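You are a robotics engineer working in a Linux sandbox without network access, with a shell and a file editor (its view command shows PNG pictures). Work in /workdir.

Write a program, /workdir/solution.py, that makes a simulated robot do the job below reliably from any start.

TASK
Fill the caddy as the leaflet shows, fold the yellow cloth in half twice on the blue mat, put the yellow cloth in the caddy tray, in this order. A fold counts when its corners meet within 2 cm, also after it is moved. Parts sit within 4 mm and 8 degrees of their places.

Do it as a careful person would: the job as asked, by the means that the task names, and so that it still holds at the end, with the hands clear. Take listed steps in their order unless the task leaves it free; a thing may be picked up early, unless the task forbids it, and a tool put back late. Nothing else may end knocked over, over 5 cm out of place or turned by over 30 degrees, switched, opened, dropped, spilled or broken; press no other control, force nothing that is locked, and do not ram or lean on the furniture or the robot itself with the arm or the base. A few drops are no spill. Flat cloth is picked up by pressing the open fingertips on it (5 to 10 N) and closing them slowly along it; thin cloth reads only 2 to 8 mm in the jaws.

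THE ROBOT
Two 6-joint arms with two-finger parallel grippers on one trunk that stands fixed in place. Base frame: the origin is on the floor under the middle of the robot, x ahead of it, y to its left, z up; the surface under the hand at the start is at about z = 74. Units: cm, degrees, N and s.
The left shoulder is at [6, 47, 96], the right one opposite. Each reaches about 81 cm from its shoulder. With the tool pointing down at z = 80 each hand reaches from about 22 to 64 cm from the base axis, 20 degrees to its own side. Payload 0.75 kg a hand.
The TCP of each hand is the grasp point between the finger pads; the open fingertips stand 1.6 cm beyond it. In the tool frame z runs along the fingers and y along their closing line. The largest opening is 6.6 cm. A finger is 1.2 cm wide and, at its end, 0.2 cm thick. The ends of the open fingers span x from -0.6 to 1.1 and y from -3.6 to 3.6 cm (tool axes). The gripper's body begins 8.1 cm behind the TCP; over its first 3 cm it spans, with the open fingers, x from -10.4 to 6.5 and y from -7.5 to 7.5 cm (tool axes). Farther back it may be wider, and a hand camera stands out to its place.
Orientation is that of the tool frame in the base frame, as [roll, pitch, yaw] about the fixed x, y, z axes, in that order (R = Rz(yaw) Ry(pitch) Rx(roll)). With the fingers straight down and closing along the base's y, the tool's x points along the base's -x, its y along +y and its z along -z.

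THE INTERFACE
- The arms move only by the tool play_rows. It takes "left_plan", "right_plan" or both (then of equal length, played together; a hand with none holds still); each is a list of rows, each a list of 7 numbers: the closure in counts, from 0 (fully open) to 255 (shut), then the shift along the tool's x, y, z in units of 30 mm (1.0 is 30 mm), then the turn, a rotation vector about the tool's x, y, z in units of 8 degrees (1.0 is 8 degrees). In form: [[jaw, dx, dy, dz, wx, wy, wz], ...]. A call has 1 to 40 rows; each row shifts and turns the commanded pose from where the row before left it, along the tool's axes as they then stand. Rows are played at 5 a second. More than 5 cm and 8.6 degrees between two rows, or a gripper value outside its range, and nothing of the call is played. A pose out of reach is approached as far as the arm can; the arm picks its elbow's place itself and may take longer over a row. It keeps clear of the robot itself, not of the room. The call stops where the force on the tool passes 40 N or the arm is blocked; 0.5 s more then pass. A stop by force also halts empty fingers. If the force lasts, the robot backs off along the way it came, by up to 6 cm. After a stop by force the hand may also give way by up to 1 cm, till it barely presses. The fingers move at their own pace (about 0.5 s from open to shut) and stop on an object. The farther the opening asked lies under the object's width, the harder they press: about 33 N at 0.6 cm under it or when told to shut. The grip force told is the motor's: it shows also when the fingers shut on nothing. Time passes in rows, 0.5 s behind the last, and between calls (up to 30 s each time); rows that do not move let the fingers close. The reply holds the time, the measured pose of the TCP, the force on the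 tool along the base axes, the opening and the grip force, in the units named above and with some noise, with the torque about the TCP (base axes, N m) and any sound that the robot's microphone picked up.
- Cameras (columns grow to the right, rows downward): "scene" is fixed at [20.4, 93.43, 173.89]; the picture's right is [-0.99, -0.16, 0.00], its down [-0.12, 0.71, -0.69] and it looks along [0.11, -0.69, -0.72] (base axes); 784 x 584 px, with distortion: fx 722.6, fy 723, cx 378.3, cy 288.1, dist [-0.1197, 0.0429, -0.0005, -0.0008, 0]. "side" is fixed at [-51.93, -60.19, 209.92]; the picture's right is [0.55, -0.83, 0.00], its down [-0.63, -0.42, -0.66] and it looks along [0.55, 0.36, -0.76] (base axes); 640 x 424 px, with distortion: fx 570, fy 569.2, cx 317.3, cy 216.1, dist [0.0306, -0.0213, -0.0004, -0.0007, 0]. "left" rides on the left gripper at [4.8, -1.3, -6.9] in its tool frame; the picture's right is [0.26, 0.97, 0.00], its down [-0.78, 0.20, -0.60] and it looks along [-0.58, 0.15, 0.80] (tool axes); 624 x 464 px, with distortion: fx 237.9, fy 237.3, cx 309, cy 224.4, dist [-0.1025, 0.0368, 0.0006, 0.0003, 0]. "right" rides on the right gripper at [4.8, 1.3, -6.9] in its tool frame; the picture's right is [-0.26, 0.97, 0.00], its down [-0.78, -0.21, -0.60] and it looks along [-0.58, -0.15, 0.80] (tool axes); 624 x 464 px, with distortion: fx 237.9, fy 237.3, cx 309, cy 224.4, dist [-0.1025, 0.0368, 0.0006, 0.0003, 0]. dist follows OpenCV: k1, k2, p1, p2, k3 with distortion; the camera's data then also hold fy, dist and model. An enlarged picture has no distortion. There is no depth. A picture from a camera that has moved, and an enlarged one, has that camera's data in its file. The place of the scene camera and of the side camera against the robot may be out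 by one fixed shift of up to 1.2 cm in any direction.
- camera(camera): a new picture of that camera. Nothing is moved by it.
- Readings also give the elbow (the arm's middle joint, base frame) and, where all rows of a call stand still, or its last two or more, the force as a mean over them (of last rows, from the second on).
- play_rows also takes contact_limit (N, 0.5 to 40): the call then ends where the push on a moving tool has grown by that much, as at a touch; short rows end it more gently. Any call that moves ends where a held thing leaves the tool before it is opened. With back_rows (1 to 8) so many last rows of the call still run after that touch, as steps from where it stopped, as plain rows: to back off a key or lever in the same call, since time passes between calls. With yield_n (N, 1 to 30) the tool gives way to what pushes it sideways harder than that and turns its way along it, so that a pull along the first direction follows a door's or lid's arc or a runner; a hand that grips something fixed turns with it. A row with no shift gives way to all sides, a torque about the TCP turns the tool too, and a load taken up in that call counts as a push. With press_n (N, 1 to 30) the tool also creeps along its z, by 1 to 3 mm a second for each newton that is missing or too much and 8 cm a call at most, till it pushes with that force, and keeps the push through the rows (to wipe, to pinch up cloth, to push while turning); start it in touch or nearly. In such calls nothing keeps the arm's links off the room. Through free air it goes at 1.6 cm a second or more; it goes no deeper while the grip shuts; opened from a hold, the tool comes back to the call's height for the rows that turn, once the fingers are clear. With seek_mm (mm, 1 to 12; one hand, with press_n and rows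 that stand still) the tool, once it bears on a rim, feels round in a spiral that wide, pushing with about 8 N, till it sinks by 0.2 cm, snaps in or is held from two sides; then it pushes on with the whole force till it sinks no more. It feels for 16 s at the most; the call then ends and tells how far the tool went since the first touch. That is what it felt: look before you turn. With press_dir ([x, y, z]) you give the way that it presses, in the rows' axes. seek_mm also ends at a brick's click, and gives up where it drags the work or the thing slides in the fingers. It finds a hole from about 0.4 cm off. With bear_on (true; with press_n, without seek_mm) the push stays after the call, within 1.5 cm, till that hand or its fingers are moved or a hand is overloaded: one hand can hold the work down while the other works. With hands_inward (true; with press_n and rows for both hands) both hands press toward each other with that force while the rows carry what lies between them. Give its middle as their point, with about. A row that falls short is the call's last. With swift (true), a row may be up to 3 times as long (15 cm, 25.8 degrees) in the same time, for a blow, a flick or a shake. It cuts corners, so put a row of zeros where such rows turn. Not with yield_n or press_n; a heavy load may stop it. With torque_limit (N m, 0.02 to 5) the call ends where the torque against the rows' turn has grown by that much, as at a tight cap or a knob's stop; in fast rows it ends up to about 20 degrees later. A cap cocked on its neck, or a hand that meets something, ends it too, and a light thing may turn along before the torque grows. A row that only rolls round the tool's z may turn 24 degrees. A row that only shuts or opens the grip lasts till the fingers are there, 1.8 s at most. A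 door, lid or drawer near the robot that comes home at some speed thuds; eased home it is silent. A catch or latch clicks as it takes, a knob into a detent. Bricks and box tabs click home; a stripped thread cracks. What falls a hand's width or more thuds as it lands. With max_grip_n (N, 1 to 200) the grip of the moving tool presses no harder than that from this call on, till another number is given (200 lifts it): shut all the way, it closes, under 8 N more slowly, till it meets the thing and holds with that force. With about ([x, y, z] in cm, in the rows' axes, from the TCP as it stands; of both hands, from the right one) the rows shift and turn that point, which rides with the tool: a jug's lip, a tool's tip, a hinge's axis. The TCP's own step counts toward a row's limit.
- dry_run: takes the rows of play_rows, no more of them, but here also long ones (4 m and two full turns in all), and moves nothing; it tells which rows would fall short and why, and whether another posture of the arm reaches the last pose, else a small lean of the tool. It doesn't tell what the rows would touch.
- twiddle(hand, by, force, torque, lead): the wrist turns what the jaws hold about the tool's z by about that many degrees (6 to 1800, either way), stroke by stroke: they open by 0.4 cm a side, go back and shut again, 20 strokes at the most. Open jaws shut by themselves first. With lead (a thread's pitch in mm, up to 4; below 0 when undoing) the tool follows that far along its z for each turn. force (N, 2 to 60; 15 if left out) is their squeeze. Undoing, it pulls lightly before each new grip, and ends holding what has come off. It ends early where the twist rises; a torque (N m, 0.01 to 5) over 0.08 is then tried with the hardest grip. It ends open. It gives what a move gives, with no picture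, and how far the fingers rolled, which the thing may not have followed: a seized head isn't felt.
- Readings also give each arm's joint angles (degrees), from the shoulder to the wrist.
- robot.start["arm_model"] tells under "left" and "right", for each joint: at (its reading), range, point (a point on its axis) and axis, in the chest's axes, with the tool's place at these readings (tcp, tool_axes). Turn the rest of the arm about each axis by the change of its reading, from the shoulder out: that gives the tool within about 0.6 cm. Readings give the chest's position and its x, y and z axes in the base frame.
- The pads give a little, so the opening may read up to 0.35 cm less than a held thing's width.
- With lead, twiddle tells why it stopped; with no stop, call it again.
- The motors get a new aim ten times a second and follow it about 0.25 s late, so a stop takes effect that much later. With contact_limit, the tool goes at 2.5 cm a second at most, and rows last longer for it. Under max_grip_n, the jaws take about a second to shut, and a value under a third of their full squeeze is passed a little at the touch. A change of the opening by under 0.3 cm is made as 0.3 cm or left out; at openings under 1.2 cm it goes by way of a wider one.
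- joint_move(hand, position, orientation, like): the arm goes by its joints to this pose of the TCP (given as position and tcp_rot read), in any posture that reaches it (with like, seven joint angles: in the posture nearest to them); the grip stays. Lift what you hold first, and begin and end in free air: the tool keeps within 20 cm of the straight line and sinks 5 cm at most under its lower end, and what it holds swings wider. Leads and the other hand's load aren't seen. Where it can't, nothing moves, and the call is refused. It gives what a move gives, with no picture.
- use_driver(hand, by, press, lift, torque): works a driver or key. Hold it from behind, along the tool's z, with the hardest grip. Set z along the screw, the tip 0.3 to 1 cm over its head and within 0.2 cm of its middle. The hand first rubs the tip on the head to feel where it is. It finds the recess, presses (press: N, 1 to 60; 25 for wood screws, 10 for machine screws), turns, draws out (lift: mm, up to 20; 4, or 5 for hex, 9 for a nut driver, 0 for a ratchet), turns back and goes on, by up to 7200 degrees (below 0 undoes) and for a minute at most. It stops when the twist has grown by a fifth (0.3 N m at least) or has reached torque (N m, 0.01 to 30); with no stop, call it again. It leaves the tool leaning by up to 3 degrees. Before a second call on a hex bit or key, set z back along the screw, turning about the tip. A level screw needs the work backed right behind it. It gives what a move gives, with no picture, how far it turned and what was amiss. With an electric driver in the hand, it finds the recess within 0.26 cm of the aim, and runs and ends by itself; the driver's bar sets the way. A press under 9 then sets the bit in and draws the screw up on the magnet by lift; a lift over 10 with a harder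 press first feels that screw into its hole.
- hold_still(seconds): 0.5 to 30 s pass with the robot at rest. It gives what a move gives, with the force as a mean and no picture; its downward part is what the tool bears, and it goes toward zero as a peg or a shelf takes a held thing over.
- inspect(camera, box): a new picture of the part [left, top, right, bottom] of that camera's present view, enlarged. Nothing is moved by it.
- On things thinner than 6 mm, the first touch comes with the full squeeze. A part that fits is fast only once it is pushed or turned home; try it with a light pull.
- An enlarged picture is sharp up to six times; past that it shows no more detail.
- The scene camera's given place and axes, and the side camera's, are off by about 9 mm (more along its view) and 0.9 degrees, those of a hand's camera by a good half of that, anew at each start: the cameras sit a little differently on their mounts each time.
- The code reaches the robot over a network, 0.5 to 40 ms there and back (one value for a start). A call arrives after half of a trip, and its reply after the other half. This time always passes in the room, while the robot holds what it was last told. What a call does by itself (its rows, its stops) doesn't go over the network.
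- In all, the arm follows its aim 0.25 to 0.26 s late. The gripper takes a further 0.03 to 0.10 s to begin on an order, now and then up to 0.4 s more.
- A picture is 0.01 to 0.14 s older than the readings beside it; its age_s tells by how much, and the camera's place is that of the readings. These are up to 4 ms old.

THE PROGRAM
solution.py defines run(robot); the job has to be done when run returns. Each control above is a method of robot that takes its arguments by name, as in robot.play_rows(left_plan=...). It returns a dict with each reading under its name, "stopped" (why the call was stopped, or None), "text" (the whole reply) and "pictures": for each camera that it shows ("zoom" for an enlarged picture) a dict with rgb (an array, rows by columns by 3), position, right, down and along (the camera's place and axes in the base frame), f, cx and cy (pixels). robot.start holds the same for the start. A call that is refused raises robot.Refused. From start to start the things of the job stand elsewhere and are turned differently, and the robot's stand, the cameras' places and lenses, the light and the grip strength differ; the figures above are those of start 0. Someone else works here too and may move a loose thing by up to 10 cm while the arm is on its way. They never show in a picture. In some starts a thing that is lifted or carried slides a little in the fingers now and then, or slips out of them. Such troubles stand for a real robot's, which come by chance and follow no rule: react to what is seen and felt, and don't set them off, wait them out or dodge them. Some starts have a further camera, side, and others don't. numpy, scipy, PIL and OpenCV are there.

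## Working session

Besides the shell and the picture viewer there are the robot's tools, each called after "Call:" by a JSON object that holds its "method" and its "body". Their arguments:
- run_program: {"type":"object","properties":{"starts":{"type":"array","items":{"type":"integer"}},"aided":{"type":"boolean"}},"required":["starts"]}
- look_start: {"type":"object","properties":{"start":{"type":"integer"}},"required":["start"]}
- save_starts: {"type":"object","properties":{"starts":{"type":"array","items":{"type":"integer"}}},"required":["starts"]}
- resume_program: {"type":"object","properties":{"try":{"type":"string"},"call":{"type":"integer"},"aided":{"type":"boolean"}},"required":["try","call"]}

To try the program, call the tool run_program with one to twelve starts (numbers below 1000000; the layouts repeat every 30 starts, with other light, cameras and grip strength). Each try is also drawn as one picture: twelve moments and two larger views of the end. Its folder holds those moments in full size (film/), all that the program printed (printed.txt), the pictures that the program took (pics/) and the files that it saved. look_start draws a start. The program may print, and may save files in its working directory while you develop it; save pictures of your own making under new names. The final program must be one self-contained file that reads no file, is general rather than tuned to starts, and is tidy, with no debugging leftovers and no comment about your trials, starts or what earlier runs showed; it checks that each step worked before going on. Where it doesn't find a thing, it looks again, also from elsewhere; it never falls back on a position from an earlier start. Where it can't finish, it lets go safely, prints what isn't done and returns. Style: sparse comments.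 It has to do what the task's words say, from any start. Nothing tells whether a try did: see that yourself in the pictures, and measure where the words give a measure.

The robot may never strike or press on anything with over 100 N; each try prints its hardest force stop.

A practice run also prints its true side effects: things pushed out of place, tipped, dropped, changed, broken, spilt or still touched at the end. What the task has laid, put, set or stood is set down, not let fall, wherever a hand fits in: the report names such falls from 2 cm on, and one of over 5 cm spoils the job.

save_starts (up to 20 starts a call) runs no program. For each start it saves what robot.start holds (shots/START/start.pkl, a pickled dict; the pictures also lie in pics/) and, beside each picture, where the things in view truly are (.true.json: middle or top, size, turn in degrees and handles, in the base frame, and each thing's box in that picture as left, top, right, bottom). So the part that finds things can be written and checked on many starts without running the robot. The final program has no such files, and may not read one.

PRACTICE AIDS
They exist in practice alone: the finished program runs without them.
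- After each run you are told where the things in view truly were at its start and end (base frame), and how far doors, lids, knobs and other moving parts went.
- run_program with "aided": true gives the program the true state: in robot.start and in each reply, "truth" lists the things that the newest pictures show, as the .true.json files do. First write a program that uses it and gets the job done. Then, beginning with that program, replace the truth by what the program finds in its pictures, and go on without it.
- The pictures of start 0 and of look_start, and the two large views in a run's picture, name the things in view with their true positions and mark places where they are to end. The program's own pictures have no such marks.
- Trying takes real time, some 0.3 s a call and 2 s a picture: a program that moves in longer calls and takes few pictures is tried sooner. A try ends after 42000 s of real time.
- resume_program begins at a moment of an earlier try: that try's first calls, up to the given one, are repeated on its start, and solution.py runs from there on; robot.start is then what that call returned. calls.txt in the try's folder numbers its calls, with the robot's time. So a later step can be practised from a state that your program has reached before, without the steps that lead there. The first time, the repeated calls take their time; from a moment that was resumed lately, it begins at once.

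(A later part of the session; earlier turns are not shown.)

```bash
cd /workdir; cat src/p6_cloth.py; cat /tmp/fk.py
```

```text
# ---------------------------------------------------------------- seeing and holding cloth

CLOTH = 29.5
CREASE = CLOTH / 2
CORNERS = CLOTH * np.array([(0, 0), (1, 0), (1, 1), (0, 1)])
TIP = 1.6

# Its corners go round from the near right by the far right; tips are the rim's nearest points to them.
Outline = namedtuple("Outline", "corners tips sides yaw")


class Patch:
    """The cloth as it lies on the table, seen from above."""

    CELL = 0.15

    def __init__(self, views, near, level=MAT_TOP + 0.3, grounds=("blue", "wood")):
        spots = grid(near, 45, self.CELL)
        yellow, ground = np.zeros((2,) + spots.shape[:2], bool)
        for view in views:
            pixels = view.project(at_height(spots, level))
            yellow |= sample(view.mask("yellow"), pixels) > 0.5
            ground |= sample(sum(map(view.mask, grounds)) > 0, pixels) > 0.5
        ground = cv2.morphologyEx(np.uint8(ground), cv2.MORPH_OPEN, disc(2)) > 0
        mask = ndimage.binary_fill_holes(largest(cv2.morphologyEx(np.uint8(yellow & ~ground), cv2.MORPH_CLOSE, disc(2))))
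        self.points, self.area = spots[mask], mask.sum() * self.CELL ** 2
        if self.area < 15:
            raise Trouble("the cloth is not in view")
        columns, rows = cv2.findContours(np.uint8(mask), cv2.RETR_EXTERNAL, cv2.CHAIN_APPROX_NONE)[0][0][:, 0].T
        self.middle, self.rim = self.points.mean(0), spots[rows, columns]
        self.bare = cv2.dilate(np.uint8(ground), disc(5))[rows, columns] > 0
        self.tree = KDTree(self.points)

    def inward(self, point, radius=4):
        return unit(self.points[self.tree.query_ball_point(point, radius)].mean(0) - point)

    def end(self, near):
        """The place of the right corner of a strip that runs away from about here, and how much its end lacks."""
        def misfit(points, width=CREASE):
            x, y = np.moveaxis(points, -1, 0)
            return np.where(x < 7, np.max([-x, -y, y - width], 0), 2)

        rim, shifts, options = self.rim[self.bare], grid((0, 0), 8, 0.5).reshape(-1, 1, 2), []
        for place in near + np.outer(range(-30, 31, 3), (0, 0, 1)):
            cost = np.minimum(np.abs(misfit(local(place, rim[::3]) - shifts)), 0.8).sum(-1)
            options.append((cost.min(), np.r_[placed(place, shifts[cost.argmin(), 0]), place[2], CREASE]))
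        start = min(options, key=first)[1]
        rim = rim[(np.abs(misfit(local(start, rim))) < 1.3) & (local(start, rim)[:, 0] < 5)]
        place = robust_fit(lambda fit: misfit(local(fit, rim), fit[3]), start, start, (2, 2, 5, 0.08), 0.2)[0][:3]
        edge = placed(place, [(0, y) for y in range(1, 13)])
        return place, self.tree.query(edge)[0].max()

    def farthest(self, way):
        return self.rim[self.rim @ way > (self.rim @ way).max() - 0.1].mean(0)

    def outline(self, yaw):
        """The four straight sides that fit the rim."""
        yaw += wrap(cv2.minAreaRect(np.float32(self.rim))[2] - yaw, 90)
        ends, lines = [self.farthest(heading(yaw + turn)) for turn in (-135, -45, 45, 135, -135)], []
        for start, end in zip(ends, ends[1:]):
            along, aside = local(np.r_[(start + end) / 2, bearing(end - start)], self.rim).T
            side = self.rim[(np.abs(along) < 0.4 * norm(end - start)) & (aside < 4)]
            line = cv2.fitLine(np.float32([start, *side, end]), cv2.DIST_HUBER, 0.3, 0.01, 0.01)[:, 0]
            lines.append(np.cross([*line[2:], 1], [*line[:2], 0]) * np.sign(line[:2] @ (end - start)))
        corners = np.cross(np.roll(lines, 1, 0), lines)
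        corners = corners[:, :2] / np.maximum(corners[:, 2:], 0.01)
        return Outline(corners, self.nearest(corners), norm(np.roll(corners, -1, 0) - corners), yaw)

    def square(self, outline):
        """The place of the near right corner if the cloth lay open, with its near edge where it is."""
        def misfit(place):
            x, y = local(place, self.rim[::2]).T
            off = np.max([-x, x - CLOTH, -y, y - CLOTH], 0)
            return np.maximum(off, 3 * off)

        right, left = outline.corners[[0, 3]]
        yaw = bearing(left - right) - 90
        starts = [np.r_[corner, yaw] for corner in (right, left - CLOTH * unit(left - right))]
        places = [robust_fit(misfit, start, start, (2, 2, 5), 0.2)[0] for start in starts]
        return min(places, key=lambda place: np.minimum(np.abs(misfit(place)), 1).sum())

    def nearest(self, points):
        return self.rim[KDTree(self.rim).query(points)[1]]


def largest(mask):
    labels, _ = ndimage.label(mask)
    return labels == 1 + np.bincount(labels.ravel(), minlength=2)[1:].argmax()


def lowest_corner(views, grip, depth):
    """A point so far above the lowest one of the cloth that hangs from the grip."""
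    heights = np.arange(max(grip[2] - 1.45 * CLOTH, RIM + 2), grip[2] - 0.3 * CLOTH, 0.3)
    spots = np.array([at_height(grid(grip, 13, 0.3), z) for z in heights])
    votes, fingers = np.zeros(spots.shape[:3]), np.all([view.mask("dark") for view in views], 0)
    for view in views:
        near = cv2.dilate(cv2.erode(np.uint8(view.mask("yellow")), disc(1)), disc(16))
        yellow = cv2.dilate(cv2.erode(near & view.mask("straw"), disc(1)), disc(3))
        votes += sample(np.maximum(yellow, 0.6 * fingers), view.project(spots))
    hull = spots[largest(votes > 2.5)]
    if len(hull) < 300:
        raise Trouble("the hanging cloth's lowest corner was not seen")
    tip = np.median(hull[hull[:, 2] < hull[0, 2] + 0.1], 0)
    return tip + depth * unit(hull[norm(hull - tip) < 3.5].mean(0) - tip)


def layer_tips(view, spots):
    """The spots where two edges of cloth start, about along the rows and the columns of the grid."""
    pixels = view.project(spots)
    light = np.log(sample(view.rgb[..., :2].mean(-1), pixels) + 8)
    slopes = np.stack([ndimage.gaussian_filter(light, 1.2, order) for order in ((0, 1), (1, 0))], -1)
    cloth = cv2.dilate(np.uint8(sample(view.mask("yellow"), pixels) > 0.5), disc(2)) * view.shows(pixels, 8)

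    def starts(way, inward):
        step = np.float32(slopes @ heading(inward))
        shading = cv2.resize(cv2.medianBlur(step[::3, ::3], 5), step.shape, interpolation=cv2.INTER_NEAREST)
        edge = step - np.maximum(shading, 0) - 1.5 * np.abs(slopes @ heading(way))
        edge = cv2.dilate(np.clip(edge / 0.02, 0, 1) * cloth, disc(1))
        along = [ndimage.shift(edge, -cells * heading(way)[::-1], order=0) for cells in range(4, 28, 2)]
        return np.reshape(along, (3, 4, *edge.shape)).mean(1).min(0)

    rows, columns = ([starts(way + turn, 90 - way + turn) for turn in range(-36, 37, 4)] for way in (0, 90))
    score = np.minimum(rows, ndimage.maximum_filter1d(columns, 13, 0)).max(0)
    labels, count = ndimage.label(score > 0.35)
    return spots[tuple(np.int32(ndimage.center_of_mass(score, labels, range(1, count + 1))).reshape(-1, 2).T)]


def corner_spread(view, corner, yaw):
    """How far apart the layers' tips are at this corner, given that the upper ones lie higher."""
    tips = layer_tips(view, placed(np.r_[corner[:2], yaw], at_height(grid((0.8, 0.8), 3.9, 0.03), corner[2])))
    ray = corner - view.frame[:3, 3]
    return np.min([norm(tips[:, None] - tips + z * ray / ray[2]) for z in (-0.5, 0.5)], 0).max(initial=0)


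def ridged_share(view, square):
    """How much of the folded cloth's top shows edges or ridges."""
    pixels = view.project(placed(square, at_height(grid((0, 0), 4.6, 0.1), MAT_TOP + 0.5)))
    light = np.log(sample(view.rgb[..., :2].mean(-1), pixels) + 8)
    cloth = cv2.erode(np.uint8(sample(view.mask("dark") | view.mask("blue"), pixels) < 0.5), disc(5))
    return np.mean(np.abs(ndimage.gaussian_laplace(light, 1.2)) * cloth > 0.015)


def yellow_spots(view, spots):
    return spots[ndimage.binary_opening(sample(view.mask("yellow"), view.project(spots)) > 0.5, iterations=2)]


def fingertips(arm):
    return (arm.tool @ [0, 0, TIP, 1])[:3]


def check_hold(*arms):
    for arm in arms:
        if not 0.035 < arm.gap < 1.5:
            raise Trouble(f"the {arm.name} hand does not hold the cloth")


def hand_cloud(arm, tool):
    matrix, wrist = pose_frame(tool), backed(tool, arm.HAND)[:3]
    way = at_height(-arm.outward(wrist), 0.5)
    forearm = wrist + block((0, 12), (-3, 3), (-3, 3)) @ [way, at_height(left_of(way), 0), (0, 0, 1)]
    return np.concatenate([hand_points(arm.OPEN) @ matrix[:3, :3].T + matrix[:3, 3], forearm])


def dangling(arm, point, spin, lean=(0, 0)):
    """The pose with the fingertips at this point in the air, leaning farther out only where it must."""
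    out = arm.outward(point)
    most = min(48 + 3 * (point[2] - TABLE), 90) - lean @ out
    for short in range(30):
        for tilt in sorted(np.arange(-40, max(most, 1), 3), key=abs):
            tool = backed(pose(point[:2] - short * out, point[2], spin, lean + tilt * out), TIP)
            if arm.stretch(tool) < 60 and arm.reaches(tool, 57.5 + norm(tool[3:5]) / 18):
                return tool
    raise Trouble(f"the {arm.name} hand cannot hold the cloth there")


def reachable(arm, tool):
    return dangling(arm, backed(tool, -TIP)[:3], tool[5], tool[3:5])


def tilted(point, spin, tilt):
    """The pose with both fingertips at this point."""
    return backed(pose(point, point[2], spin, tilt * heading(spin)), TIP)


def level(point, way, back=0):
    """The pose with level fingers that point this way, at the point or so far short of it."""
    return backed(pose(point, point[2], way, 90 * heading(way)), back)


def flat_hold(point, way, pitch, splay, opening=0, camera=-1):
    """A hand's pose on the end of a strip that runs this way, with that end turned up by the pitch.

    The lower fingertip is at the point. The camera is on the hand's right (-1) or left (1).
    """
    dive = np.interp(pitch, (25, 90, 180), (40, 0, -28))
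    axes = rot([0, 0, way]) @ rot([0, pitch, 0]) @ rot([0, 0, splay]) @ rot([0, dive, 0])
    middle = point + opening / 2 * axes[:, 2] * np.sign(axes[2, 2])
    return backed(frame_pose(frame(middle, axes[:, [1, 2, 0]] * [camera, camera, 1])), TIP)


def off_stand(arm, tool, point):
    """The shift that keeps this point of the hand clear of the stand's edge by the arm's own readings too."""
    off = (arm.chain(arm.joints_for(tool)) @ np.linalg.inv(pose_frame(tool)) @ [*point, 1])[:3] - [STAND_FRONT, 0, STAND_TOP]
    normal = np.array([1, 0, 0] if off[2] < 0.2 else [0.88, 0, 0.47])
    return np.r_[max(0.65 - off @ normal, 0) * normal, 0, 0, 0]


def sweep(stops, step=3.0, wait=1):
    """Move one or both hands through their stops, keeping time with each other."""
    legs = {arm: arm.route(poses) for arm, poses in stops.items()}
    counts = row_count(np.diff(list(legs.values()), axis=1), step).max(0)
    paths = {arm: sum(map(arm.leg, poses, poses[1:], counts), []) for arm, poses in legs.items()}
    holders = [arm for arm in paths if arm.opening == 0 and arm.gap > 0.08]
    for _ in range(4):
        stopped = follow(paths, wait=wait)
        if not stopped and all(norm(arm.pose[:3] - path[-1][:3]) < 5 for arm, path in paths.items()):
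            return
        check_hold(*holders)
        if "left the tool" not in (stopped or ""):
            mark('short', None, why=stopped, off=[arm.pose - path[-1] for arm, path in paths.items()])  # dev
            break
        done = sum(norm(np.array(path)[:, :3] - arm.pose[:3]) for arm, path in paths.items()).argmin()
        paths = {arm: path[done:] for arm, path in paths.items()}
    raise Trouble("a move was stopped")


def press(plans, force):
    """Play rows with the fingertips of one or both hands pressed down."""
    down = unit(-sum(arm.tool[2, :3] for arm in plans)).tolist()
    reply = next(iter(plans)).robot.play_rows(
        **{f"{arm.name}_plan": rows for arm, rows in plans.items()}, press_n=force, press_dir=down)
    for arm in plans:
        arm.note(reply)
    if reply["stopped"] and "left the tool" not in reply["stopped"]:
        raise Trouble("a hand was stopped on the cloth")


def stroke(arm, way, opening, count):
    """Rows that take the hand this way along the table while its jaws go to the opening."""
    step, rows = np.r_[at_height(way, 0) @ arm.tool[:3, :3] / 3 / count, 0, 0, 0], []
    for arm.opening in np.linspace(arm.opening, opening, count + 1)[1:]:
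        rows.append(arm.row(step))
    return rows + [arm.row()]


def gliding(arm, way, turn):
    """Rows that take the fingertips this way along the table while they turn."""
    tips = fingertips(arm)
    frames = [frame(tips + share * at_height(way, 0), rot([0, 0, share * turn])) @ frame(-tips, np.eye(3)) @ arm.tool
              for share in np.linspace(0, 1, min(int(max(norm(way), abs(turn) / 4)) + 3, 40))]
    return [*map(arm.row, steps_between(np.array(frames))), arm.row()]


def rocking(arm, angle):
    return [arm.row((0, 0, 0, angle / 8, 0, 0)), arm.row()]


def slope(arm):
    """By how many degrees the fingertips are out of level."""
    return np.degrees(-arm.tool[2, 1] / arm.tool[2, 2])


def touch(tools, opening, force):
    for arm in tools:
        arm.opening = opening
    sweep({arm: [shifted(tool, z=1.5)] for arm, tool in tools.items()})
    for arm, tool in tools.items():
        arm.settle(shifted(tool, z=0.6), 0.2, 3, height=0.4)
    press({arm: [arm.row()] * 5 for arm in tools}, force)


def pinch(tools, openings, force=8):
    """Pinch up cloth, from ever wider openings until it holds. A narrow one takes only the top layer."""
    for count, opening in enumerate(openings, 1):
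        touch(tools, opening, force)
        mark('pressed', None, aim=np.array([backed(t, -TIP)[:2] for t in tools.values()]))  # dev
        press({arm: rocking(arm, slope(arm)) + stroke(arm, (0, 0), 0, 6) for arm in tools}, force)
        follow({arm: [shifted(arm.pose, z=z) for z in (0, 0.7, 1.4, 2.2)] for arm in tools}, wait=1)
        mark('pinched', None, opening=opening, gap=[10 * arm.gap for arm in tools])  # dev
        if all(0.11 < arm.gap < (0.6 if count < len(openings) else 1.5) for arm in tools):
            return
    for arm in tools:
        arm.jaws(opening)
    raise Trouble("a hand does not get hold of the cloth")


def clamp(arm):
    """Bring the upper finger down on the lower one."""
    step, rows = (0, -np.sign(arm.tool[2, 1]) * arm.opening / 48, 0, 0, 0, 0), []
    for arm.opening in np.linspace(arm.opening, 0, 9)[1:]:
        rows.append(arm.row(step))
    arm.play(rows + [arm.row()] * 2)
    if arm.gap > 1:
        arm.opening = arm.gap
        arm.jaws(0, rows=6)


def back_out(arm):
    arm.jaws(arm.OPEN)
    arm.move(shifted(arm.pose, (6, 0)), shifted(arm.pose, (6, 0), 12))


def unclamp(*arms):
    """Draw the lower fingers out from under the cloth."""
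    for arm in arms:
        arm.opening = 1.5
    way = (0, 0.5), (0, 0.5), (2.5, 1.2), (2.5, 9)
    sweep({arm: [shifted(arm.pose, -back * unit(arm.pose[3:5]), z) for back, z in way] for arm in arms}, 1.5)


def release(*arms, way=(0, 0)):
    for arm in arms:
        arm.opening = 2.5
    sweep({arm: [arm.pose] * 2 for arm in arms})
    follow({arm: [reachable(arm, shifted(arm.pose, np.multiply(way, min(z / 4, 1)), z)) for z in (2, 4, 7, 11)]
            for arm in arms})
s=open('/workdir/dev/fake.py').read().replace("if __name__=='__main__':\n  for n","tc=Folding.take_corner\nFolding.take_corner=lambda s,a,sp,c,g=(None,)*3: tc(s,a,sp,c,g[1:])\nimport itertools; cnt=itertools.count()\nFolding.clearance=lambda s,a: 2+a.side*(-1)**(next(cnt)//2)*.1\nif __name__=='__main__':\n  for n")
s=s.replace('def worst(k,v):','def worst(k,v):\n    if k=="hands" and v<0.5: print(round(v,1),fingertips(S["F"].left).round(1),fingertips(S["F"].right).round(1),S["F"].left.pose[3:].round(),S["F"].right.pose[3:].round())')
exec(s)
```

```bash
cd /workdir; cat src/p5_caddy.py
```

```text
# ---------------------------------------------------------------- filling the caddy

def gripping(point, yaw, tilt):
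    """The pose that has the point between its fingertips, with a level closing line."""
    return shifted(pose(point, point[2], yaw, tilt * heading(yaw)), -0.4 * np.sin(np.radians(tilt)) * heading(yaw))


def grips(arm, item, place, tilt):
    """The poses that hold the item at this place with the fingers tilted so far from its axis."""
    point = place.foot + max(4.6, item.shoulder - 1.8) * place.axis
    if place.axis[2]:
        turns = sorted(range(-140, 141, 10), key=abs) if abs(tilt) < 70 else ()
        return [gripping(point, bearing(arm.outward(point)) + turn, tilt) for turn in turns]
    side = 1 if tilt > 0 else -1
    cos, sin = heading(tilt - 90 * side)
    if cos < 0.69:
        return []
    tool = gripping(point, bearing(side * place.axis), tilt - 90 * side)
    return [arm.unwound(backed(tool, max(TIP - (item.width / 2 - 0.25 - 0.6 * abs(sin)) / cos, 0)))]


def footed(tool, foot, point):
    """The pose, moved so that the held item's foot is at the point."""
    return np.r_[point - pose_frame(tool)[:3, :3] @ foot, tool[3:]]


def pivoted(held, turn):
    pads, axes = np.array([0, 0, 0.8]), rot([0, turn, 0])
    return Place(pads + axes @ (held.foot - pads), axes @ held.axis)


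def skin(view, item, held):
    """The colours on the held item's top and on the upper part of its side toward the camera."""
    axes, arc = [np.cross(held.axis, (0, 1, 0)), (0, 1, 0), held.axis], heading(np.arange(-60, 61, 5)) / 2
    side = [at_height((item.width if z < item.shoulder else item.cap_width) * arc, z) for z in np.arange(2.6, item.height, 0.1)]
    top = [side[-1] * [share, 1, 1] for share in np.linspace(1, -1.3, 24)]
    camera = np.linalg.inv(view.arm.tool) @ view.frame
    shades = np.sqrt(sample(view.raw, view.project(held.foot + np.array(side + top) @ axes, camera)))
    return shades / shades.mean()


def turn_in_hand(view, item, held, before):
    """By how much the item has pivoted between the fingers since it showed these colours."""
    return min(range(-40, 41), key=lambda turn: np.abs(skin(view, item, pivoted(held, turn)) - before).mean())


Grasp = namedtuple("Grasp", "room arm tilt take")


class Filling:
    def __init__(self, table):
        self.table, self.left, self.right, self.places = table, table.left, table.right, table.places

    def in_well(self, views, item):
        """An empty well looks black."""
        foot = self.table.well(item).foot
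        light = np.median([sample(view.rgb.max(-1), view.project(at_height(grid(foot, 0.6, 0.3), RIM))) for view in views])
        sure, place = find_standing(views, item, at_height(grid(foot, 0.8, 0.4).reshape(-1, 2), FLOOR))
        return light > 45 and sure > 0.4 and norm(place.foot - foot) < 0.6

    def identify(self, views, item, near):
        well, spots = self.table.well(item), self.table.ground(near, 22)
        if norm(near - well.foot[:2]) < 15 and self.in_well(views, item):
            mark('identify', None, item=item.name, kind='W', place=np.r_[well], true=where(item))  # dev
            return well
        found = find_standing(views, item, spots[spots[:, 2] < RIM]), find_lying(views, item, spots)
        options = [(sure * sharpness(views, item, place) / (5 + place.axis[2]), place) for sure, place in found if sure > 0.3]
        place = max(options, key=first)[1] if options else None
        mark('identify', None, item=item.name, kind='?' if place is None else 'S' if place.axis[2] else 'L', place=np.r_[place] if place else np.zeros(6), true=where(item))  # dev
        return place

    def locate(self, item):
        """Look for the item where it was last, then all round the caddy."""
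        last = [self.places[item].foot[:2]] if item in self.places else []
        for near in last + list(placed(self.table.caddy, [(0, -14), (20, -10), (0, 10), (-22, -8)])):
            arm = self.right if norm(near - self.right.shoulder[:2]) < norm(near - self.left.shoulder[:2]) + 10 else self.left
            place = self.identify(self.table.overview(arm, near), item, near)
            if place is not None:
                self.places[item] = place
                return place
        raise Trouble(f"the {item.name} was not found")

    def best_grip(self, arm, item, places, tilt, spare=0.5, wanted=0.9):
        """The room that the best pose for one of these places leaves, with the pose and the place."""
        hand, best = hand_points(min(item.width + spare, arm.OPEN)), (-9, None, None)
        for place in places:
            for rank, tool in enumerate(grips(arm, item, place, tilt)):
                if best[0] < wanted - rank / 120 and arm.stretch(tool) < 59.8:
                    path = [backed(tool, distance) for distance in (0, 3, 6, 10)]
                    if arm.reaches(tool, 59.8) and arm.reaches(path[-1], 59.8):
                        room = min(wanted, *(self.table.room(arm, p, hand, item) for p in path))
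                        best = max(best, (room - rank / 120, tool, place), key=first)
        return best

    def plan(self, item, targets, steepest, least):
        source = self.places[item]
        best = Grasp(-0.65, None, 0, None)
        for tilt in sorted(range(0 if source.axis[2] else -steepest, steepest + 1, 4), key=abs):
            for arm in (self.right, self.left):
                if best.room < 0.9 - abs(tilt) / 200 and grips(arm, item, source, tilt):
                    room = self.best_grip(arm, item, targets, tilt)[0]
                    if room - abs(tilt) / 200 > best.room:
                        spare, take, _ = self.best_grip(arm, item, [source], tilt, 2.0, 1.5)
                        if spare > least:
                            best = max(best, Grasp(min(room, 0.6 * spare) - abs(tilt) / 200, arm, tilt, take), key=first)
        return best if best.arm else None

    def in_tray(self, item, turns=()):
        """Places in the tray where the item can wait for a better grip: upright, or lying so turned from the arm."""
        others = [foot + other.height / 2 * axis for other, (foot, axis) in self.places.items() if other is not item]
        spots = [spot for spot in placed(self.table.caddy, [(3.5, -5, FLOOR), (-3.5, -5, FLOOR), (3.5, 0, FLOOR)])
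                 if all(norm(spot - other) > 8 for other in others)]
        axes = at_height(heading(bearing(self.right.outward(self.table.caddy)) + np.array(turns)), 0)
        return ([Place(spot + item.width / 2 * UP - item.height / 2 * axis, axis) for axis in axes for spot in spots]
                or [Place(spot, UP) for spot in spots])

    def pick(self, item, grasp):
        """Gives the item's place in the tool's axes."""
        arm, tool, (foot, axis) = grasp.arm, grasp.take, self.places[item]
        park(self.left if arm is self.right else self.right)
        arm.opening = arm.OPEN
        travel(arm, backed(tool, 10))
        view, spots = look(arm), foot + 0.9 * item.shoulder * axis + at_height(grid((0, 0), 0.8, 0.4), 0)
        if sample(view.mask(item.colour) | view.mask(item.cap), view.project(spots)).mean() < 0.1:
            raise Trouble(f"the {item.name} is no longer where it was")
        arm.opening = min(item.width + 2.0, arm.OPEN)
        if arm.move(backed(tool, 7), backed(tool, 1), step=2.5, wait=1):
            raise Trouble(f"the way to the {item.name} is blocked")
        arm.settle(tool, 0.15, 5 if axis[2] else 2, height=0.3)
        inverse = np.linalg.inv(arm.tool)
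        arm.jaws(item.width - 0.2, rows=5, wait=1)
        arm.jaws(0)
        self.check_grip(item, arm)
        return Place((inverse @ [*foot, 1])[:3] * [1, 0, 1], inverse[:3, :3] @ axis)

    def check_grip(self, item, arm, stopped=None):
        if stopped or abs(arm.gap - item.width) > 0.6:
            raise Trouble(f"the {item.name} is not firmly in the hand")

    def carry(self, item, arm, held, tool):
        """Take the item to a pose by the lowest way that has room, going round the others if need be."""
        axes = [np.cross((0, 1, 0), held.axis), (0, 1, 0), held.axis]
        rims = [held.foot + at_height(item.width / 2 * heading(np.arange(0, 360, 45)), z) @ axes for z in (0, 3)]
        hand, start, tool = np.concatenate([hand_points(item.width), *rims]), arm.pose, arm.unwound(tool)
        detours = [(0, 0), *(size * heading(way) for size in (5, 9) for way in (0, 30, -30, 60, -60, 90, -90))]
        for lift, detour in product(range(4, 20, 2), detours):
            top = max(start[2] + lift, tool[2])
            stops = raised(start, top), raised(shifted(start, detour), top), raised(tool, top)
            path = arm.leg(*stops[:2], 5)[1:] + arm.leg(*stops[1:], 23)
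            if all(self.table.room(arm, p, hand, item) > 1.3 for p in path) and arm.reaches(stops[1], 60.3):
                break
        mark('carry', None, lift=lift, detour=detour)  # dev
        stopped = arm.move(*stops, tool, step=2.5, wait=1)
        self.places[item] = Place(at_height(arm.pose, TABLE), UP)
        self.check_grip(item, arm, stopped)

    def seat(self, item, grasp, held):
        """Dip the tipped item's low edge into the well, draw it against the wall, right it and push it down."""
        arm = grasp.arm
        _, tool, well = self.best_grip(arm, item, [self.table.well(item)], grasp.tilt)
        mouth = np.r_[well.foot[:2], tool[5]]

        def over(forward, aside, z, tip=9):
            return footed(gripping(well.foot, tool[5], grasp.tilt + tip), held.foot, placed(mouth, [forward, aside, RIM + z]))

        def foot():
            point = arm.tool @ [*held.foot, 1]
            return np.r_[local(mouth, point), point[2] - RIM]

        self.carry(item, arm, held, over(0, 0, 1.8, 5))
        before = skin(look(arm), item, held)
        for forward, aside in ((0.5, 0), (0.6, 0.3), (0.6, -0.3)):
            arm.settle(over(forward, aside, 0.9), 0.12, 5, held.foot, 0.3)
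            arm.move(over(forward - 0.2, aside, -0.6), step=0.3)
            trace = []  # dev
            for count in range(9):
                trace.append(foot())  # dev
                if foot()[2] < -0.6 or foot()[0] < -0.8:
                    break
                arm.move(over(foot()[0] - 0.22, aside + 0.1 * (-1) ** count, foot()[2] - 0.13), wait=1)
            self.check_grip(item, arm)
            mark('dipped', arm, trace=np.array(trace), true=where(item))  # dev
            wall = max(foot()[0], -0.5)
            turns = []  # dev
            for tip in (9, 8, 6, 4, 2, 2, 2):
                (_, y, z), turn = foot(), turn_in_hand(look(arm), item, held, before)
                turns.append((turn, tip, where(item)[3]))  # dev
                if turn < -6 and z > -2:
                    mark('pivot', None, turns=turns)  # dev
                    return self.set_down(item, grasp._replace(tilt=grasp.tilt + turn), pivoted(held, turn), self.in_tray(item))
                if not -2.3 < z < -0.4:
                    break
                arm.move(over(wall * (z > -1.5) - 0.1, y, z - 0.5, tip), step=0.25, wait=1)
                trace.append(foot())  # dev
            mark('seated', None, turns=turns, trace=np.array(trace[count + 1:]))  # dev
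            if foot()[2] < -1.3:
                return self.let_go(item, arm, well, 0.5)
        raise Trouble(f"the {item.name} does not go into its well")

    def set_down(self, item, grasp, held, places):
        arm = grasp.arm
        _, tool, place = self.best_grip(arm, item, places, grasp.tilt)
        if tool is None:
            raise Trouble(f"there is no place for the {item.name}")
        self.carry(item, arm, held, footed(tool, held.foot, place.foot + 3.5 * UP))
        arm.move(shifted(arm.pose, z=-2), step=1)
        arm.press([arm.row()] * 8, 2)
        self.let_go(item, arm, place, 1.5)

    def let_go(self, item, arm, place, spare):
        self.places[item] = place
        arm.jaws(item.width + spare, rows=4)
        arm.move(backed(arm.pose, 10), step=2.5)

    def fetch(self, item):
        """Take the item to its well or, if no grip does for that, to the tray."""
        aims = [([self.table.well(item)], 60), (self.in_tray(item), 68),
                (self.in_tray(item, (150, -150, 120, -120)), 132), (self.in_tray(item, (80, -80, 40, -40)), 132)]
        for least, (targets, steepest) in [*product([0.8], aims[:2]), *product([-0.8], aims)]:
            if grasp := self.plan(item, targets, steepest, least):
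                break
        else:
            raise Trouble(f"the {item.name} is out of reach")
        mark('plan', None, item=item.name, hand=grasp.arm.name, tilt=grasp.tilt, room=grasp.room, steepest=steepest)  # dev
        arm, held = grasp.arm, None
        try:
            held = self.pick(item, grasp)
            if steepest == 60:
                self.seat(item, grasp, held)
            else:
                self.set_down(item, grasp, held, targets)
        except Trouble as trouble:
            mark('trouble', None, why=str(trouble), gap=arm.gap)  # dev
            with suppress(Trouble):
                if held and abs(arm.gap - item.width) < 0.6:
                    return self.set_down(item, grasp, held, self.in_tray(item) + self.in_tray(item, range(0, 360, 45)))
            if held and arm.gap > 0.5:
                arm.press([arm.row()] * 25, 2)
            self.let_go(item, arm, self.places[item], 1.5)

    def draw_caddy(self, item):
        """Draw the caddy nearer if the item's well is at the end of the arms' reach. Gives whether it did."""
        table, caddy = self.table, self.table.caddy
        way = -self.right.outward(table.well(item).foot)
        for distance in (*np.arange(0, 9, 0.5), 0):
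            table.move_caddy(caddy + at_height(distance * way, 0))
            if any(self.best_grip(arm, item, [table.well(item)], tilt)[0] > -0.1
                   for arm, tilt in product((self.right, self.left), range(4, 53, 8))):
                break
        table.move_caddy(caddy)
        if distance:
            table.shift_caddy((distance + 1) * way)
        return distance > 0

    def fill(self):
        for item in ITEMS:
            for _ in range(12):
                if norm(self.locate(item).foot - self.table.well(item).foot) < 0.1:
                    break
                with suppress(Trouble):
                    if not self.draw_caddy(item):
                        self.fetch(item)
            else:
                raise Trouble(f"the {item.name} is not in its well")

    def check(self):
        views = self.table.overview(self.right, self.table.caddy[:2])
        for item in ITEMS:
            if not self.in_well(views, item):
                raise Trouble(f"the {item.name} is no longer in its well")
```

```bash
cd /workdir; cp -r src /tmp/src_ctx29; cat dev/g3.py; echo ------; cat dev/g4.py; echo -----; cat dev/g1.py; python3 dev/g3.py 148; python3 dev/g3.py 149
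```

```text
exec(open('/workdir/dev/off.py').read())
np.set_printoptions(precision=1)
for f in sorted(glob.glob(f'/workdir/runs/{sys.argv[1]}_*/log.pkl')):
    M=pickle.load(open(f,'rb'))['marks']
    for k,m in enumerate(M):
        if m['tag']=='laid': o=np.argsort(m['c'][:,2]); t=(m['right']['tool']@[0,0,TIP,1])[:3]; dep=norm(m['c'][o[2:]]-t); first_=True
        if m['tag']=='square' and first_:
            first_=False; p=np.r_[m['c'][o[:2],:2].mean(0),m['yaw']]; q=local(p,m['c'][o][:,:2])
            print('\n'+f[23:26],'dep',dep,'bot',q[0],'top',q[2],q[3],'spread %.1f'%norm(m['c'][:,None]-m['c']).max(),end=' ')
        if m['tag']=='drawn': d=m
        if m['tag']=='stored': print('moved',(m['c']-d['c']).mean(0),'spread %.1f'%norm(m['c'][:,None]-m['c']).max(),'lean',frame_pose(d['right']['tool'])[2:5],'top',m['top'],end='')
------
exec(open('/workdir/dev/off.py').read())
np.set_printoptions(precision=1); A=[];B=[]
for f in sorted(glob.glob(f'/workdir/runs/14[08]_*/log.pkl')):
    M=pickle.load(open(f,'rb'))['marks']; b=dict(zip(('right','left'),[m['x'] for m in M if m['tag']=='brink'] or [0,0])); dep={}
    for k,m in enumerate(M):
        if m['tag']=='end': e=m
        if m['tag']=='shut':
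            h=m['hand']; t=(m[h]['tool']@[0,0,TIP,1])[0]-STAND_FRONT-b[h]; dep[h]=np.hypot(e['out']-b[h],e['droop'])-t
        if m['tag']=='tail' and len(dep)==2 and '148' in f: B+=[(dep['right'],m['hangs'][0]),(dep['left'],m['hangs'][1])]
        if m['tag'] in('tail','fail'): dep={}
        if m['tag']=='laid': o=np.argsort(m['c'][:,2]); first_=True
        if m['tag']=='down': dn=m
        if m['tag']=='square' and first_:
            first_=False; p=np.r_[m['c'][o[:2],:2].mean(0),m['yaw']]; q=local(p,m['c'][o][:,:2]); x=q[2:,0].mean()-(2.45 if '140' in f[:18] else 2.1)
            tip=local(p,(dn['right']['tool']@[0,0,TIP,1])[:2])
            if norm(q[2]-q[3])<2: print(f[14:17],f[23:26],'est %.1f %.1f'%(dep['right'],dep['left']),'x-short %.1f'%x,'tip',tip,'true depth',tip-q[2:].mean(0)); A.append((dep['right'],x,tip[0]-q[2:,0].mean()))
A=np.array(A); print(np.corrcoef(A.T)[0],np.polyfit(A[:,0],A[:,1],1),A.std(0),A.mean(0))
print(' '.join('%.1f:%.1f'%b for b in sorted(B) if b[1]>23))
-----
import pickle,glob,sys,numpy as np
np.set_printoptions(precision=1,suppress=True,linewidth=200)
for s in sys.argv[2:]:
    M=pickle.load(open(f'/workdir/runs/{sys.argv[1]}_start{s}/log.pkl','rb'))['marks']; print('\n==',s,np.array([m['x'] for m in M if m['tag']=='brink']),end=''); 
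    for k,m in enumerate(M):
        if m['tag'] in('landed','strip'): print('\n',m['tag'][0],m['call'],end=' ')
        if m['tag']=='end': e=m
        if m['tag']=='shut':
            t=(m[m['hand']]['tool']@[0,0,1.6,1])[:3]-[17.5,0,83]
            print('|%s o%.1f d%.1f x%.1f%s g%.1f'%(m['hand'][0].upper()+'*'*int(e.get('lead',0)>0),e['out'],e['droop'],t[0],' HIGH'*int(t[2]>2),m['gap']),end=' ')
        if m['tag']=='deeper': print('+%s%.1f g%.1f'%(m['hand'][0],m['lack'],m['gap']),end=' ')
        if m['tag'] in('fail','short') and m['why']!='time': print('!',M[k-1]['tag'],m['call'],str(m['why'])[-22:],end=' ')
        if m['tag']=='layers': print('missed',m['missed'],end=' ')

200 dep [3. 3.] bot [ 0.3 -0.2] top [-0.9 -0.6] [-0.8 -0.7] spread 1.5 moved [ 0.2 -0.1  0.1] spread 1.0 lean [76.9 -0.7  1.7] top 76.7
203 dep [2.8 3.2] bot [ 0.3 -0.1] top [-0.6 -0.5] [-1. -1.] spread 1.6 moved [0.  0.1 0. ] spread 1.6 lean [77.1 -0.6  1.1] top 78.1
205 dep [3.  3.9] bot [-0.5  0.6] top [-0.3 -1.1] [-2.1 -0.5] spread 2.6 
205 dep [3.5 3.7] bot [ 0.3 -0.2] top [-1.1 -0.2] [-1.3 -0.7] spread 1.7 moved [0.  0.1 0.1] spread 1.4 lean [77.2 -0.9  1. ] top 77.7
210 dep [3.2 3.9] bot [0.5 0. ] top [-0.9 -0.2] [-1.  -0.7] spread 1.7 moved [ 1.6 -4.2  0.1] spread 1.0 lean [77.  -1.1  0.4] top 78.9
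212 dep [3.6 4.4] bot [ 0.2 -0.2] top [-0.8 -1. ] [-1.3 -1.6] spread 2.1 moved [0.1 0.  0.1] spread 1.9 lean [77.1 -0.8  0.6] top 77.9
217 dep [3.9 4.2] bot [ 0.4 -0.2] top [-1.2 -1. ] [-1.1 -1.2] spread 1.9 moved [0.  0.1 0. ] spread 1.7 lean [77.1 -1.1  0.9] top 77.6
222 dep [1.4 3.2] bot [-0.6  0.1] top [ 0.6 -0.3] [-1.1 -1. ] spread 2.1 
222 dep [2.2 3.2] bot [ 0.3 -0.9] top [-0.4 -0.3] [-1.2 -0.9] spread 2.1 moved [ 0.8 -0.2  0.1] spread 1.7 lean [76.2 -1.9  0.4] top 78.2
135 dep [2.1 2.5] bot [ 0.2 -0.1] top [-0.   0.9] [-0.4  0.4] spread 1.6 moved [-0.   0.2  0.2] spread 1.4 lean [76.7 -1.1  1. ] top 77.0
219 dep [12.2  1.2] bot [-3.4 -3.2] top [-7.5 -5.8] [-6.5 -5.2] spread 14.1 moved [ 0. -0.  0.] spread 13.4 lean [77.1 -1.2  0.5] top 77.3
222 dep [2.6 3.7] bot [-0.5  0.8] top [0.4 1.5] [-1.   0.2] spread 2.5 
222 dep [2.7 3. ] bot [0.1 0. ] top [-0.   0.2] [-0.6  0.3] spread 1.0 moved [0.  0.1 0. ] spread 1.1 lean [77.2  1.7  2.1] top 77.3moved [3.1 2.6 0. ] spread 1.1 lean [77.2  1.7  2.1] top 77.3
239 dep [9.6 3. ] bot [-0.7 -6.2] top [7.9 5.4] [-4.6 -1.5] spread 14.4 
```

```bash
cd /workdir; cat src/p1_core.py | sed -n 1,330p
```

```text
"""Fill the caddy, fold the yellow cloth twice on the mat and lay it in the caddy's tray.

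Lengths are in cm and angles in degrees. A tool pose is [x, y, z, lean_x, lean_y, spin]:
the fingers point down, are spun about the vertical and then lean toward (lean_x, lean_y).
"""
from collections import namedtuple
from contextlib import suppress
from itertools import product

import cv2
import numpy as np
from scipy import ndimage
from scipy.spatial import KDTree
from scipy.spatial.transform import Rotation

TABLE = 74.0
MAT_TOP = TABLE + 0.15
MAT_SIZE = np.array([40.0, 37.0])
MAT_COLOUR = np.float32([74, 104, 135])
CADDY_SIZE = np.array([24.0, 26.8])
WALL_TOP = TABLE + 2.2
RIM = TABLE + 3.0
FLOOR = TABLE + 0.4
TRAY_SIZE = np.array([23.0, 19.8])
WELL_ROW, TRAY_ROW = 10.4, -3.0
STAND_FRONT, STAND_TOP = 17.5, 83.0

# In the leaflet's order. Each is a round body with a cap; well is its place along the caddy's row.
Item = namedtuple("Item", "name colour label width shoulder cap cap_width height well")
ITEMS = (
    Item("air duster", "red", "red", 4.4, 9.6, "red", 1.4, 11.8, -8.6),
    Item("putty pot", "green", "green", 3.8, 5.6, "green", 3.8, 5.6, -3.2),
    Item("screen spray", "teal", "teal", 3.2, 7.8, "white", 1.7, 10.6, 1.6),
    Item("swab tube", "white", "dark", 2.7, 8.1, "white", 2.7, 8.1, 5.9),
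    Item("keyboard brush", "orange", "orange", 2.2, 5.4, "brown", 1.8, 7.7, 9.7),
)


class Trouble(Exception):
    """A step did not work."""


# ---------------------------------------------------------------- geometry

def first(pair):
    return pair[0]


def norm(v):
    return np.linalg.norm(v, axis=-1)


def unit(v):
    return np.asarray(v) / np.maximum(norm(v), 1e-9)[..., None]


def heading(angle):
    return np.stack([np.cos(np.radians(angle)), np.sin(np.radians(angle))], -1)


def bearing(v):
    return np.degrees(np.arctan2(v[..., 1], v[..., 0]))


def left_of(v):
    return np.stack([-v[..., 1], v[..., 0]], -1)


def wrap(angle, period=360):
    return (angle + period / 2) % period - period / 2


def at_height(xy, z):
    xy = np.asarray(xy, float)[..., :2]
    return np.concatenate([xy, np.broadcast_to(np.asarray(z)[..., None], xy[..., :1].shape)], -1)


def placed(place, points):
    """Points of a thing that stands at place = [x, y, yaw], in the base frame."""
    points = np.array(points, float)
    ex = heading(place[2])
    points[..., :2] = place[:2] + points[..., :1] * ex + points[..., 1:2] * left_of(ex)
    return points


def rot(vector):
    return Rotation.from_rotvec(np.radians(vector)).as_matrix()


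def frame(position, axes):
    out = np.zeros(np.shape(axes)[:-2] + (4, 4))
    out[..., :3, :3], out[..., :3, 3], out[..., 3, 3] = axes, position, 1
    return out


def pose(xy, z, spin, lean=(0, 0)):
    return np.array([xy[0], xy[1], z, lean[0], lean[1], spin], float)


def shifted(tool, xy=(0, 0), z=0):
    return tool + [xy[0], xy[1], z, 0, 0, 0]


def raised(tool, z):
    return shifted(tool, z=max(z - tool[2], 0))


def pose_frame(tool):
    return frame(tool[:3], rot([tool[4], -tool[3], 0]) @ rot([0, 0, tool[5]]) @ np.diag([-1, 1, -1]))


def frame_pose(matrix):
    along = matrix[:3, 2]
    lean = unit(along[:2]) * np.degrees(np.arctan2(norm(along[:2]), -along[2]))
    spin = bearing(-rot([-lean[1], lean[0], 0]) @ matrix[:3, 0])
    return np.r_[matrix[:3, 3], lean, spin]


def robust_fit(misfit, start, mean, spread, noise, rounds=6):
    """Gauss-Newton with a Gaussian prior and Cauchy weights. Gives the fit and its covariance."""
    x = np.array(start, float)
    prior = 1 / np.asarray(spread, float) ** 2
    for _ in range(rounds):
        r = misfit(x)
        slope = np.stack([(misfit(x + 1e-3 * e) - r) / 1e-3 for e in np.eye(len(x))], 1)
        step = np.zeros(len(x))
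        for _ in range(4):
            left = r + slope @ step
            scale = 2 * max(noise, np.median(np.abs(left)))
            weight = 1 / (1 + (left / scale) ** 2) / noise ** 2
            normal = slope.T @ (weight[:, None] * slope) + np.diag(prior)
            step = -np.linalg.solve(normal, slope.T @ (weight * r) + prior * (x - mean))
        x += step
        if np.abs(slope @ step).max() < 0.1 * noise:
            break
    return x, np.linalg.inv(normal)


# ---------------------------------------------------------------- arms

class Arm:
    """One arm. Its poses are true ones: the readings corrected by the fitted errors."""

    UPPER, CRANK, FORE, HAND = 30.585, 11.227, 30.0, 19.98
    OPEN = 6.6
    FRICTION = np.array([0.15, 1.0, 0.4, 0.2, 0.25, 0.15])
    LIMITS = np.array([[-172, -100, 4, -172, -102, -172], [172, 69.8, 175, 172, 124, 172]])
    # joint zeros, shift and tilt of the base, shift and turn of the camera
    ERROR_SPREAD = np.array([1, 1, 1, 3, 3, 3, .5, .5, .15, .3, .3, .6, .6, .6, .4, .4, .4])

    def __init__(self, robot, name):
        self.robot, self.name = robot, name
        self.side = 1 if name == "left" else -1
        self.shoulder = np.array([6.0, 47.0 * self.side, 96.0])
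        self.error = np.zeros(len(self.ERROR_SPREAD))
        self.balance = np.ones(3, np.float32)
        self.lead = np.zeros(6)
        self.note(robot.start)
        self.opening = self.OPEN if self.grip < 5 else 0.0

    def note(self, reply):
        def read(key):
            return np.array(reply[f"{self.name}_{key}"], float)
        self.joints = np.delete(read("joint angles"), 2)
        self.joints[[0, 3, 5]] *= -self.side
        self.reading = frame(read("position"),
                             Rotation.from_euler("xyz", read("tcp_rot"), degrees=True).as_matrix())
        self.gap, self.grip, self.force = read("finger_gap"), read("grasp_force"), read("force")

    def chain(self, joints):
        waist, upper, elbow, twist, pitch, roll = np.moveaxis(np.radians(joints), -1, 0)
        bent, fore = upper + np.radians(self.CRANK), upper + elbow
        out = self.UPPER * np.sin(bent) + self.FORE * np.sin(fore)
        up = self.UPPER * np.cos(bent) + self.FORE * np.cos(fore)
        axes = (Rotation.from_euler("ZY", np.stack([waist, fore], -1))
                * Rotation.from_euler("ZYZ", np.stack([twist, pitch, roll], -1))).as_matrix()
        wrist = self.shoulder + np.stack([out * np.cos(waist), out * np.sin(waist), up], -1)
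        return frame(wrist + self.HAND * axes[..., 2], axes)

    def base(self, error):
        tilt = rot([error[9], error[10], 0])
        return frame(self.shoulder + error[6:9] - tilt @ self.shoulder, tilt)

    def corrected(self, joints, reading, error):
        return (self.base(error) @ self.chain(joints + error[:6])
                @ np.linalg.inv(self.chain(joints)) @ reading)

    def camera(self, joints, reading, error):
        return self.corrected(joints, reading, error) @ frame(error[11:14], rot(error[14:]))

    @property
    def tool(self):
        return self.corrected(self.joints, self.reading, self.error)

    @property
    def pose(self):
        return self.unwound(frame_pose(self.tool))

    def outward(self, point):
        return unit(np.asarray(point)[..., :2] - self.shoulder[:2])

    def unwound(self, tool):
        ahead = bearing(self.outward(tool))
        return np.r_[tool[:5], ahead + wrap(tool[5] - ahead)]

    def route(self, stops):
        """The present pose and the stops, with each wide spin going the way round that the wrist allows."""
        poses = np.array([self.pose, *map(self.unwound, stops)])
        poses[:, 5] = np.unwrap(poses[:, 5], discont=320, period=360)
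        return poses

    def stretch(self, tool):
        """How far the wrist is from the shoulder in this pose."""
        target = np.linalg.inv(self.base(self.error)) @ pose_frame(tool)
        return norm(target[:3, 3] - self.HAND * target[:3, 2] - self.shoulder)

    def joints_for(self, tool):
        target = np.linalg.inv(self.base(self.error)) @ pose_frame(tool)
        wrist = target[:3, 3] - self.HAND * target[:3, 2] - self.shoulder
        a, b, c = self.UPPER, self.FORE, min(norm(wrist), self.UPPER + self.FORE - 0.2)
        waist = bearing(wrist)
        upper = np.degrees(np.arctan2(norm(wrist[:2]), wrist[2])
                           - np.arccos((a * a + c * c - b * b) / (2 * a * c))) - self.CRANK
        elbow = np.degrees(np.arccos((c * c - a * a - b * b) / (2 * a * b))) + self.CRANK
        hand = rot([0, -upper - elbow, 0]) @ rot([0, 0, -waist]) @ target[:3, :3]
        twist = bearing(hand[:, 2])
        hand = rot([0, 0, -twist]) @ hand
        pitch, roll = np.degrees(np.arctan2([hand[0, 2], hand[1, 0]], [hand[2, 2], hand[1, 1]]))
        return np.array([waist, upper, elbow, twist, pitch, roll]) - self.error[:6]

    def reaches(self, tool, stretch=59.0):
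        joints = self.joints_for(tool)
        return (22 < self.stretch(tool) < stretch and joints[1] < 68.5 and 12 < joints[4] < 120
                and abs(joints[3]) < 140 and abs(joints[5]) < 165)

    def turning(self, start, end, count):
        """Poses on which each joint turns evenly, so that the wrist never passes through straight."""
        joints = np.linspace(self.joints_for(start), self.joints_for(end), count + 1)[1:] + self.error[:6]
        return [raised(frame_pose(matrix), min(start[2], end[2])) for matrix in self.base(self.error) @ self.chain(joints)]

    def leg(self, start, end, count):
        line = list(np.linspace(start, end, count + 1)[1:])
        return line if min(self.joints_for(tool)[4] for tool in line) > 10 else self.turning(start, end, count)

    def aims(self, path):
        """Joint aims for a path, each running ahead by what the joint's friction holds back."""
        joints = np.unwrap([self.joints_for(tool) for tool in [self.pose, *path]], period=360, axis=0)
        aims = [joints[0] + self.lead]
        for before, after in zip(joints, joints[1:]):
            self.lead = np.clip(self.lead + 3 * (after - before), -self.FRICTION, self.FRICTION)
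            aims.append(after + self.lead)
        return np.clip(aims, *self.LIMITS)

    def row(self, step=(0, 0, 0, 0, 0, 0)):
        return [float(np.clip(255 * (1 - self.opening / self.OPEN), 0, 255)), *map(float, step)]

    def play(self, rows, **options):
        reply = self.robot.play_rows(**{f"{self.name}_plan": rows}, **options)
        self.note(reply)
        return reply

    def move(self, *stops, step=4.0, **options):
        poses, path = self.route(stops), []
        for start, end in zip(poses, poses[1:]):
            path += self.leg(start, end, row_count(end - start, step))
        return follow({self: path}, **options)

    def swing(self, tool, wait=1):
        count = int(np.abs(self.joints_for(tool) - self.joints_for(self.pose)).max() / 8) + 1
        return follow({self: self.turning(self.pose, tool, count)}, wait=wait)

    def untangle(self):
        """Go back to the first posture if the elbow is straight or the wrist has flipped over."""
        if self.joints[2] < 15 or self.joints[4] < 0 or abs(self.joints[3]) > 150:
            self.play([self.row([*self.tool[2, :3], 0, 0, 0])] * 4)
            home = [list(self.robot.start[f"{self.name}_{key}"]) for key in ("position", "tcp_rot", "joint angles")]
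            self.note(self.robot.joint_move(hand=self.name, position=home[0], orientation=home[1], like=home[2]))

    def settle(self, tool, within=0.12, tries=8, point=(0, 0, 0), height=None):
        """Correct until the given point of the tool is where this pose would have it."""
        for _ in range(tries):
            off = ((self.tool - pose_frame(tool)) @ [*point, 1])[:3]
            if norm(off[:2]) < within and abs(off[2]) < (height or 2 * within):
                return True
            self.move(tool, wait=1)
        return False

    def press(self, rows, force, **options):
        down = [float(part) for part in -self.tool[2, :3]]
        return self.play(rows, press_n=force, press_dir=down, **options)

    def jaws(self, opening, rows=1, wait=2, **options):
        plan = []
        for self.opening in np.linspace(self.opening, opening, rows + 1)[1:]:
            plan.append(self.row())
        return self.play(plan + [self.row()] * wait, **options)


def row_count(ways, step):
    return np.maximum(norm(ways[..., :3]) / step, norm(ways[..., 3:]) / 7).astype(int) + 1


def steps_between(frames):
    local = np.linalg.inv(frames[:-1]) @ frames[1:]
    turns = Rotation.from_matrix(local[:, :3, :3]).as_rotvec(degrees=True)
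    return np.c_[local[:, :3, 3] / 3, turns / 8]


def follow(paths, wait=0, **options):
    """Move one or both arms along paths of equal length. Gives why it stopped, or None."""
    aims = {arm: arm.aims(path) for arm, path in paths.items()}
    steps = np.array([steps_between(arm.chain(aim)) for arm, aim in aims.items()])
    turns = np.abs(np.diff(list(aims.values()), axis=1)).max(-1)
    parts = np.max([norm(steps[..., :3]) / 1.6, norm(steps[..., 3:]), turns / 25], (0, 1)).astype(int) + 1
    plans = {}
    for arm, aim in aims.items():
        fine = [aim[:1]] + [np.linspace(a, b, n + 1)[1:] for a, b, n in zip(aim, aim[1:], parts)]
        rows = [arm.row(step) for step in steps_between(arm.chain(np.concatenate(fine)))]
        plans[f"{arm.name}_plan"] = rows + [arm.row()] * wait
    for row in range(0, parts.sum() + wait, 40):
        reply = arm.robot.play_rows(**{k: rows[row:row + 40] for k, rows in plans.items()}, **options)
        for arm in paths:
            arm.note(reply)
        if reply["stopped"]:
            return reply["stopped"]
    return None
```

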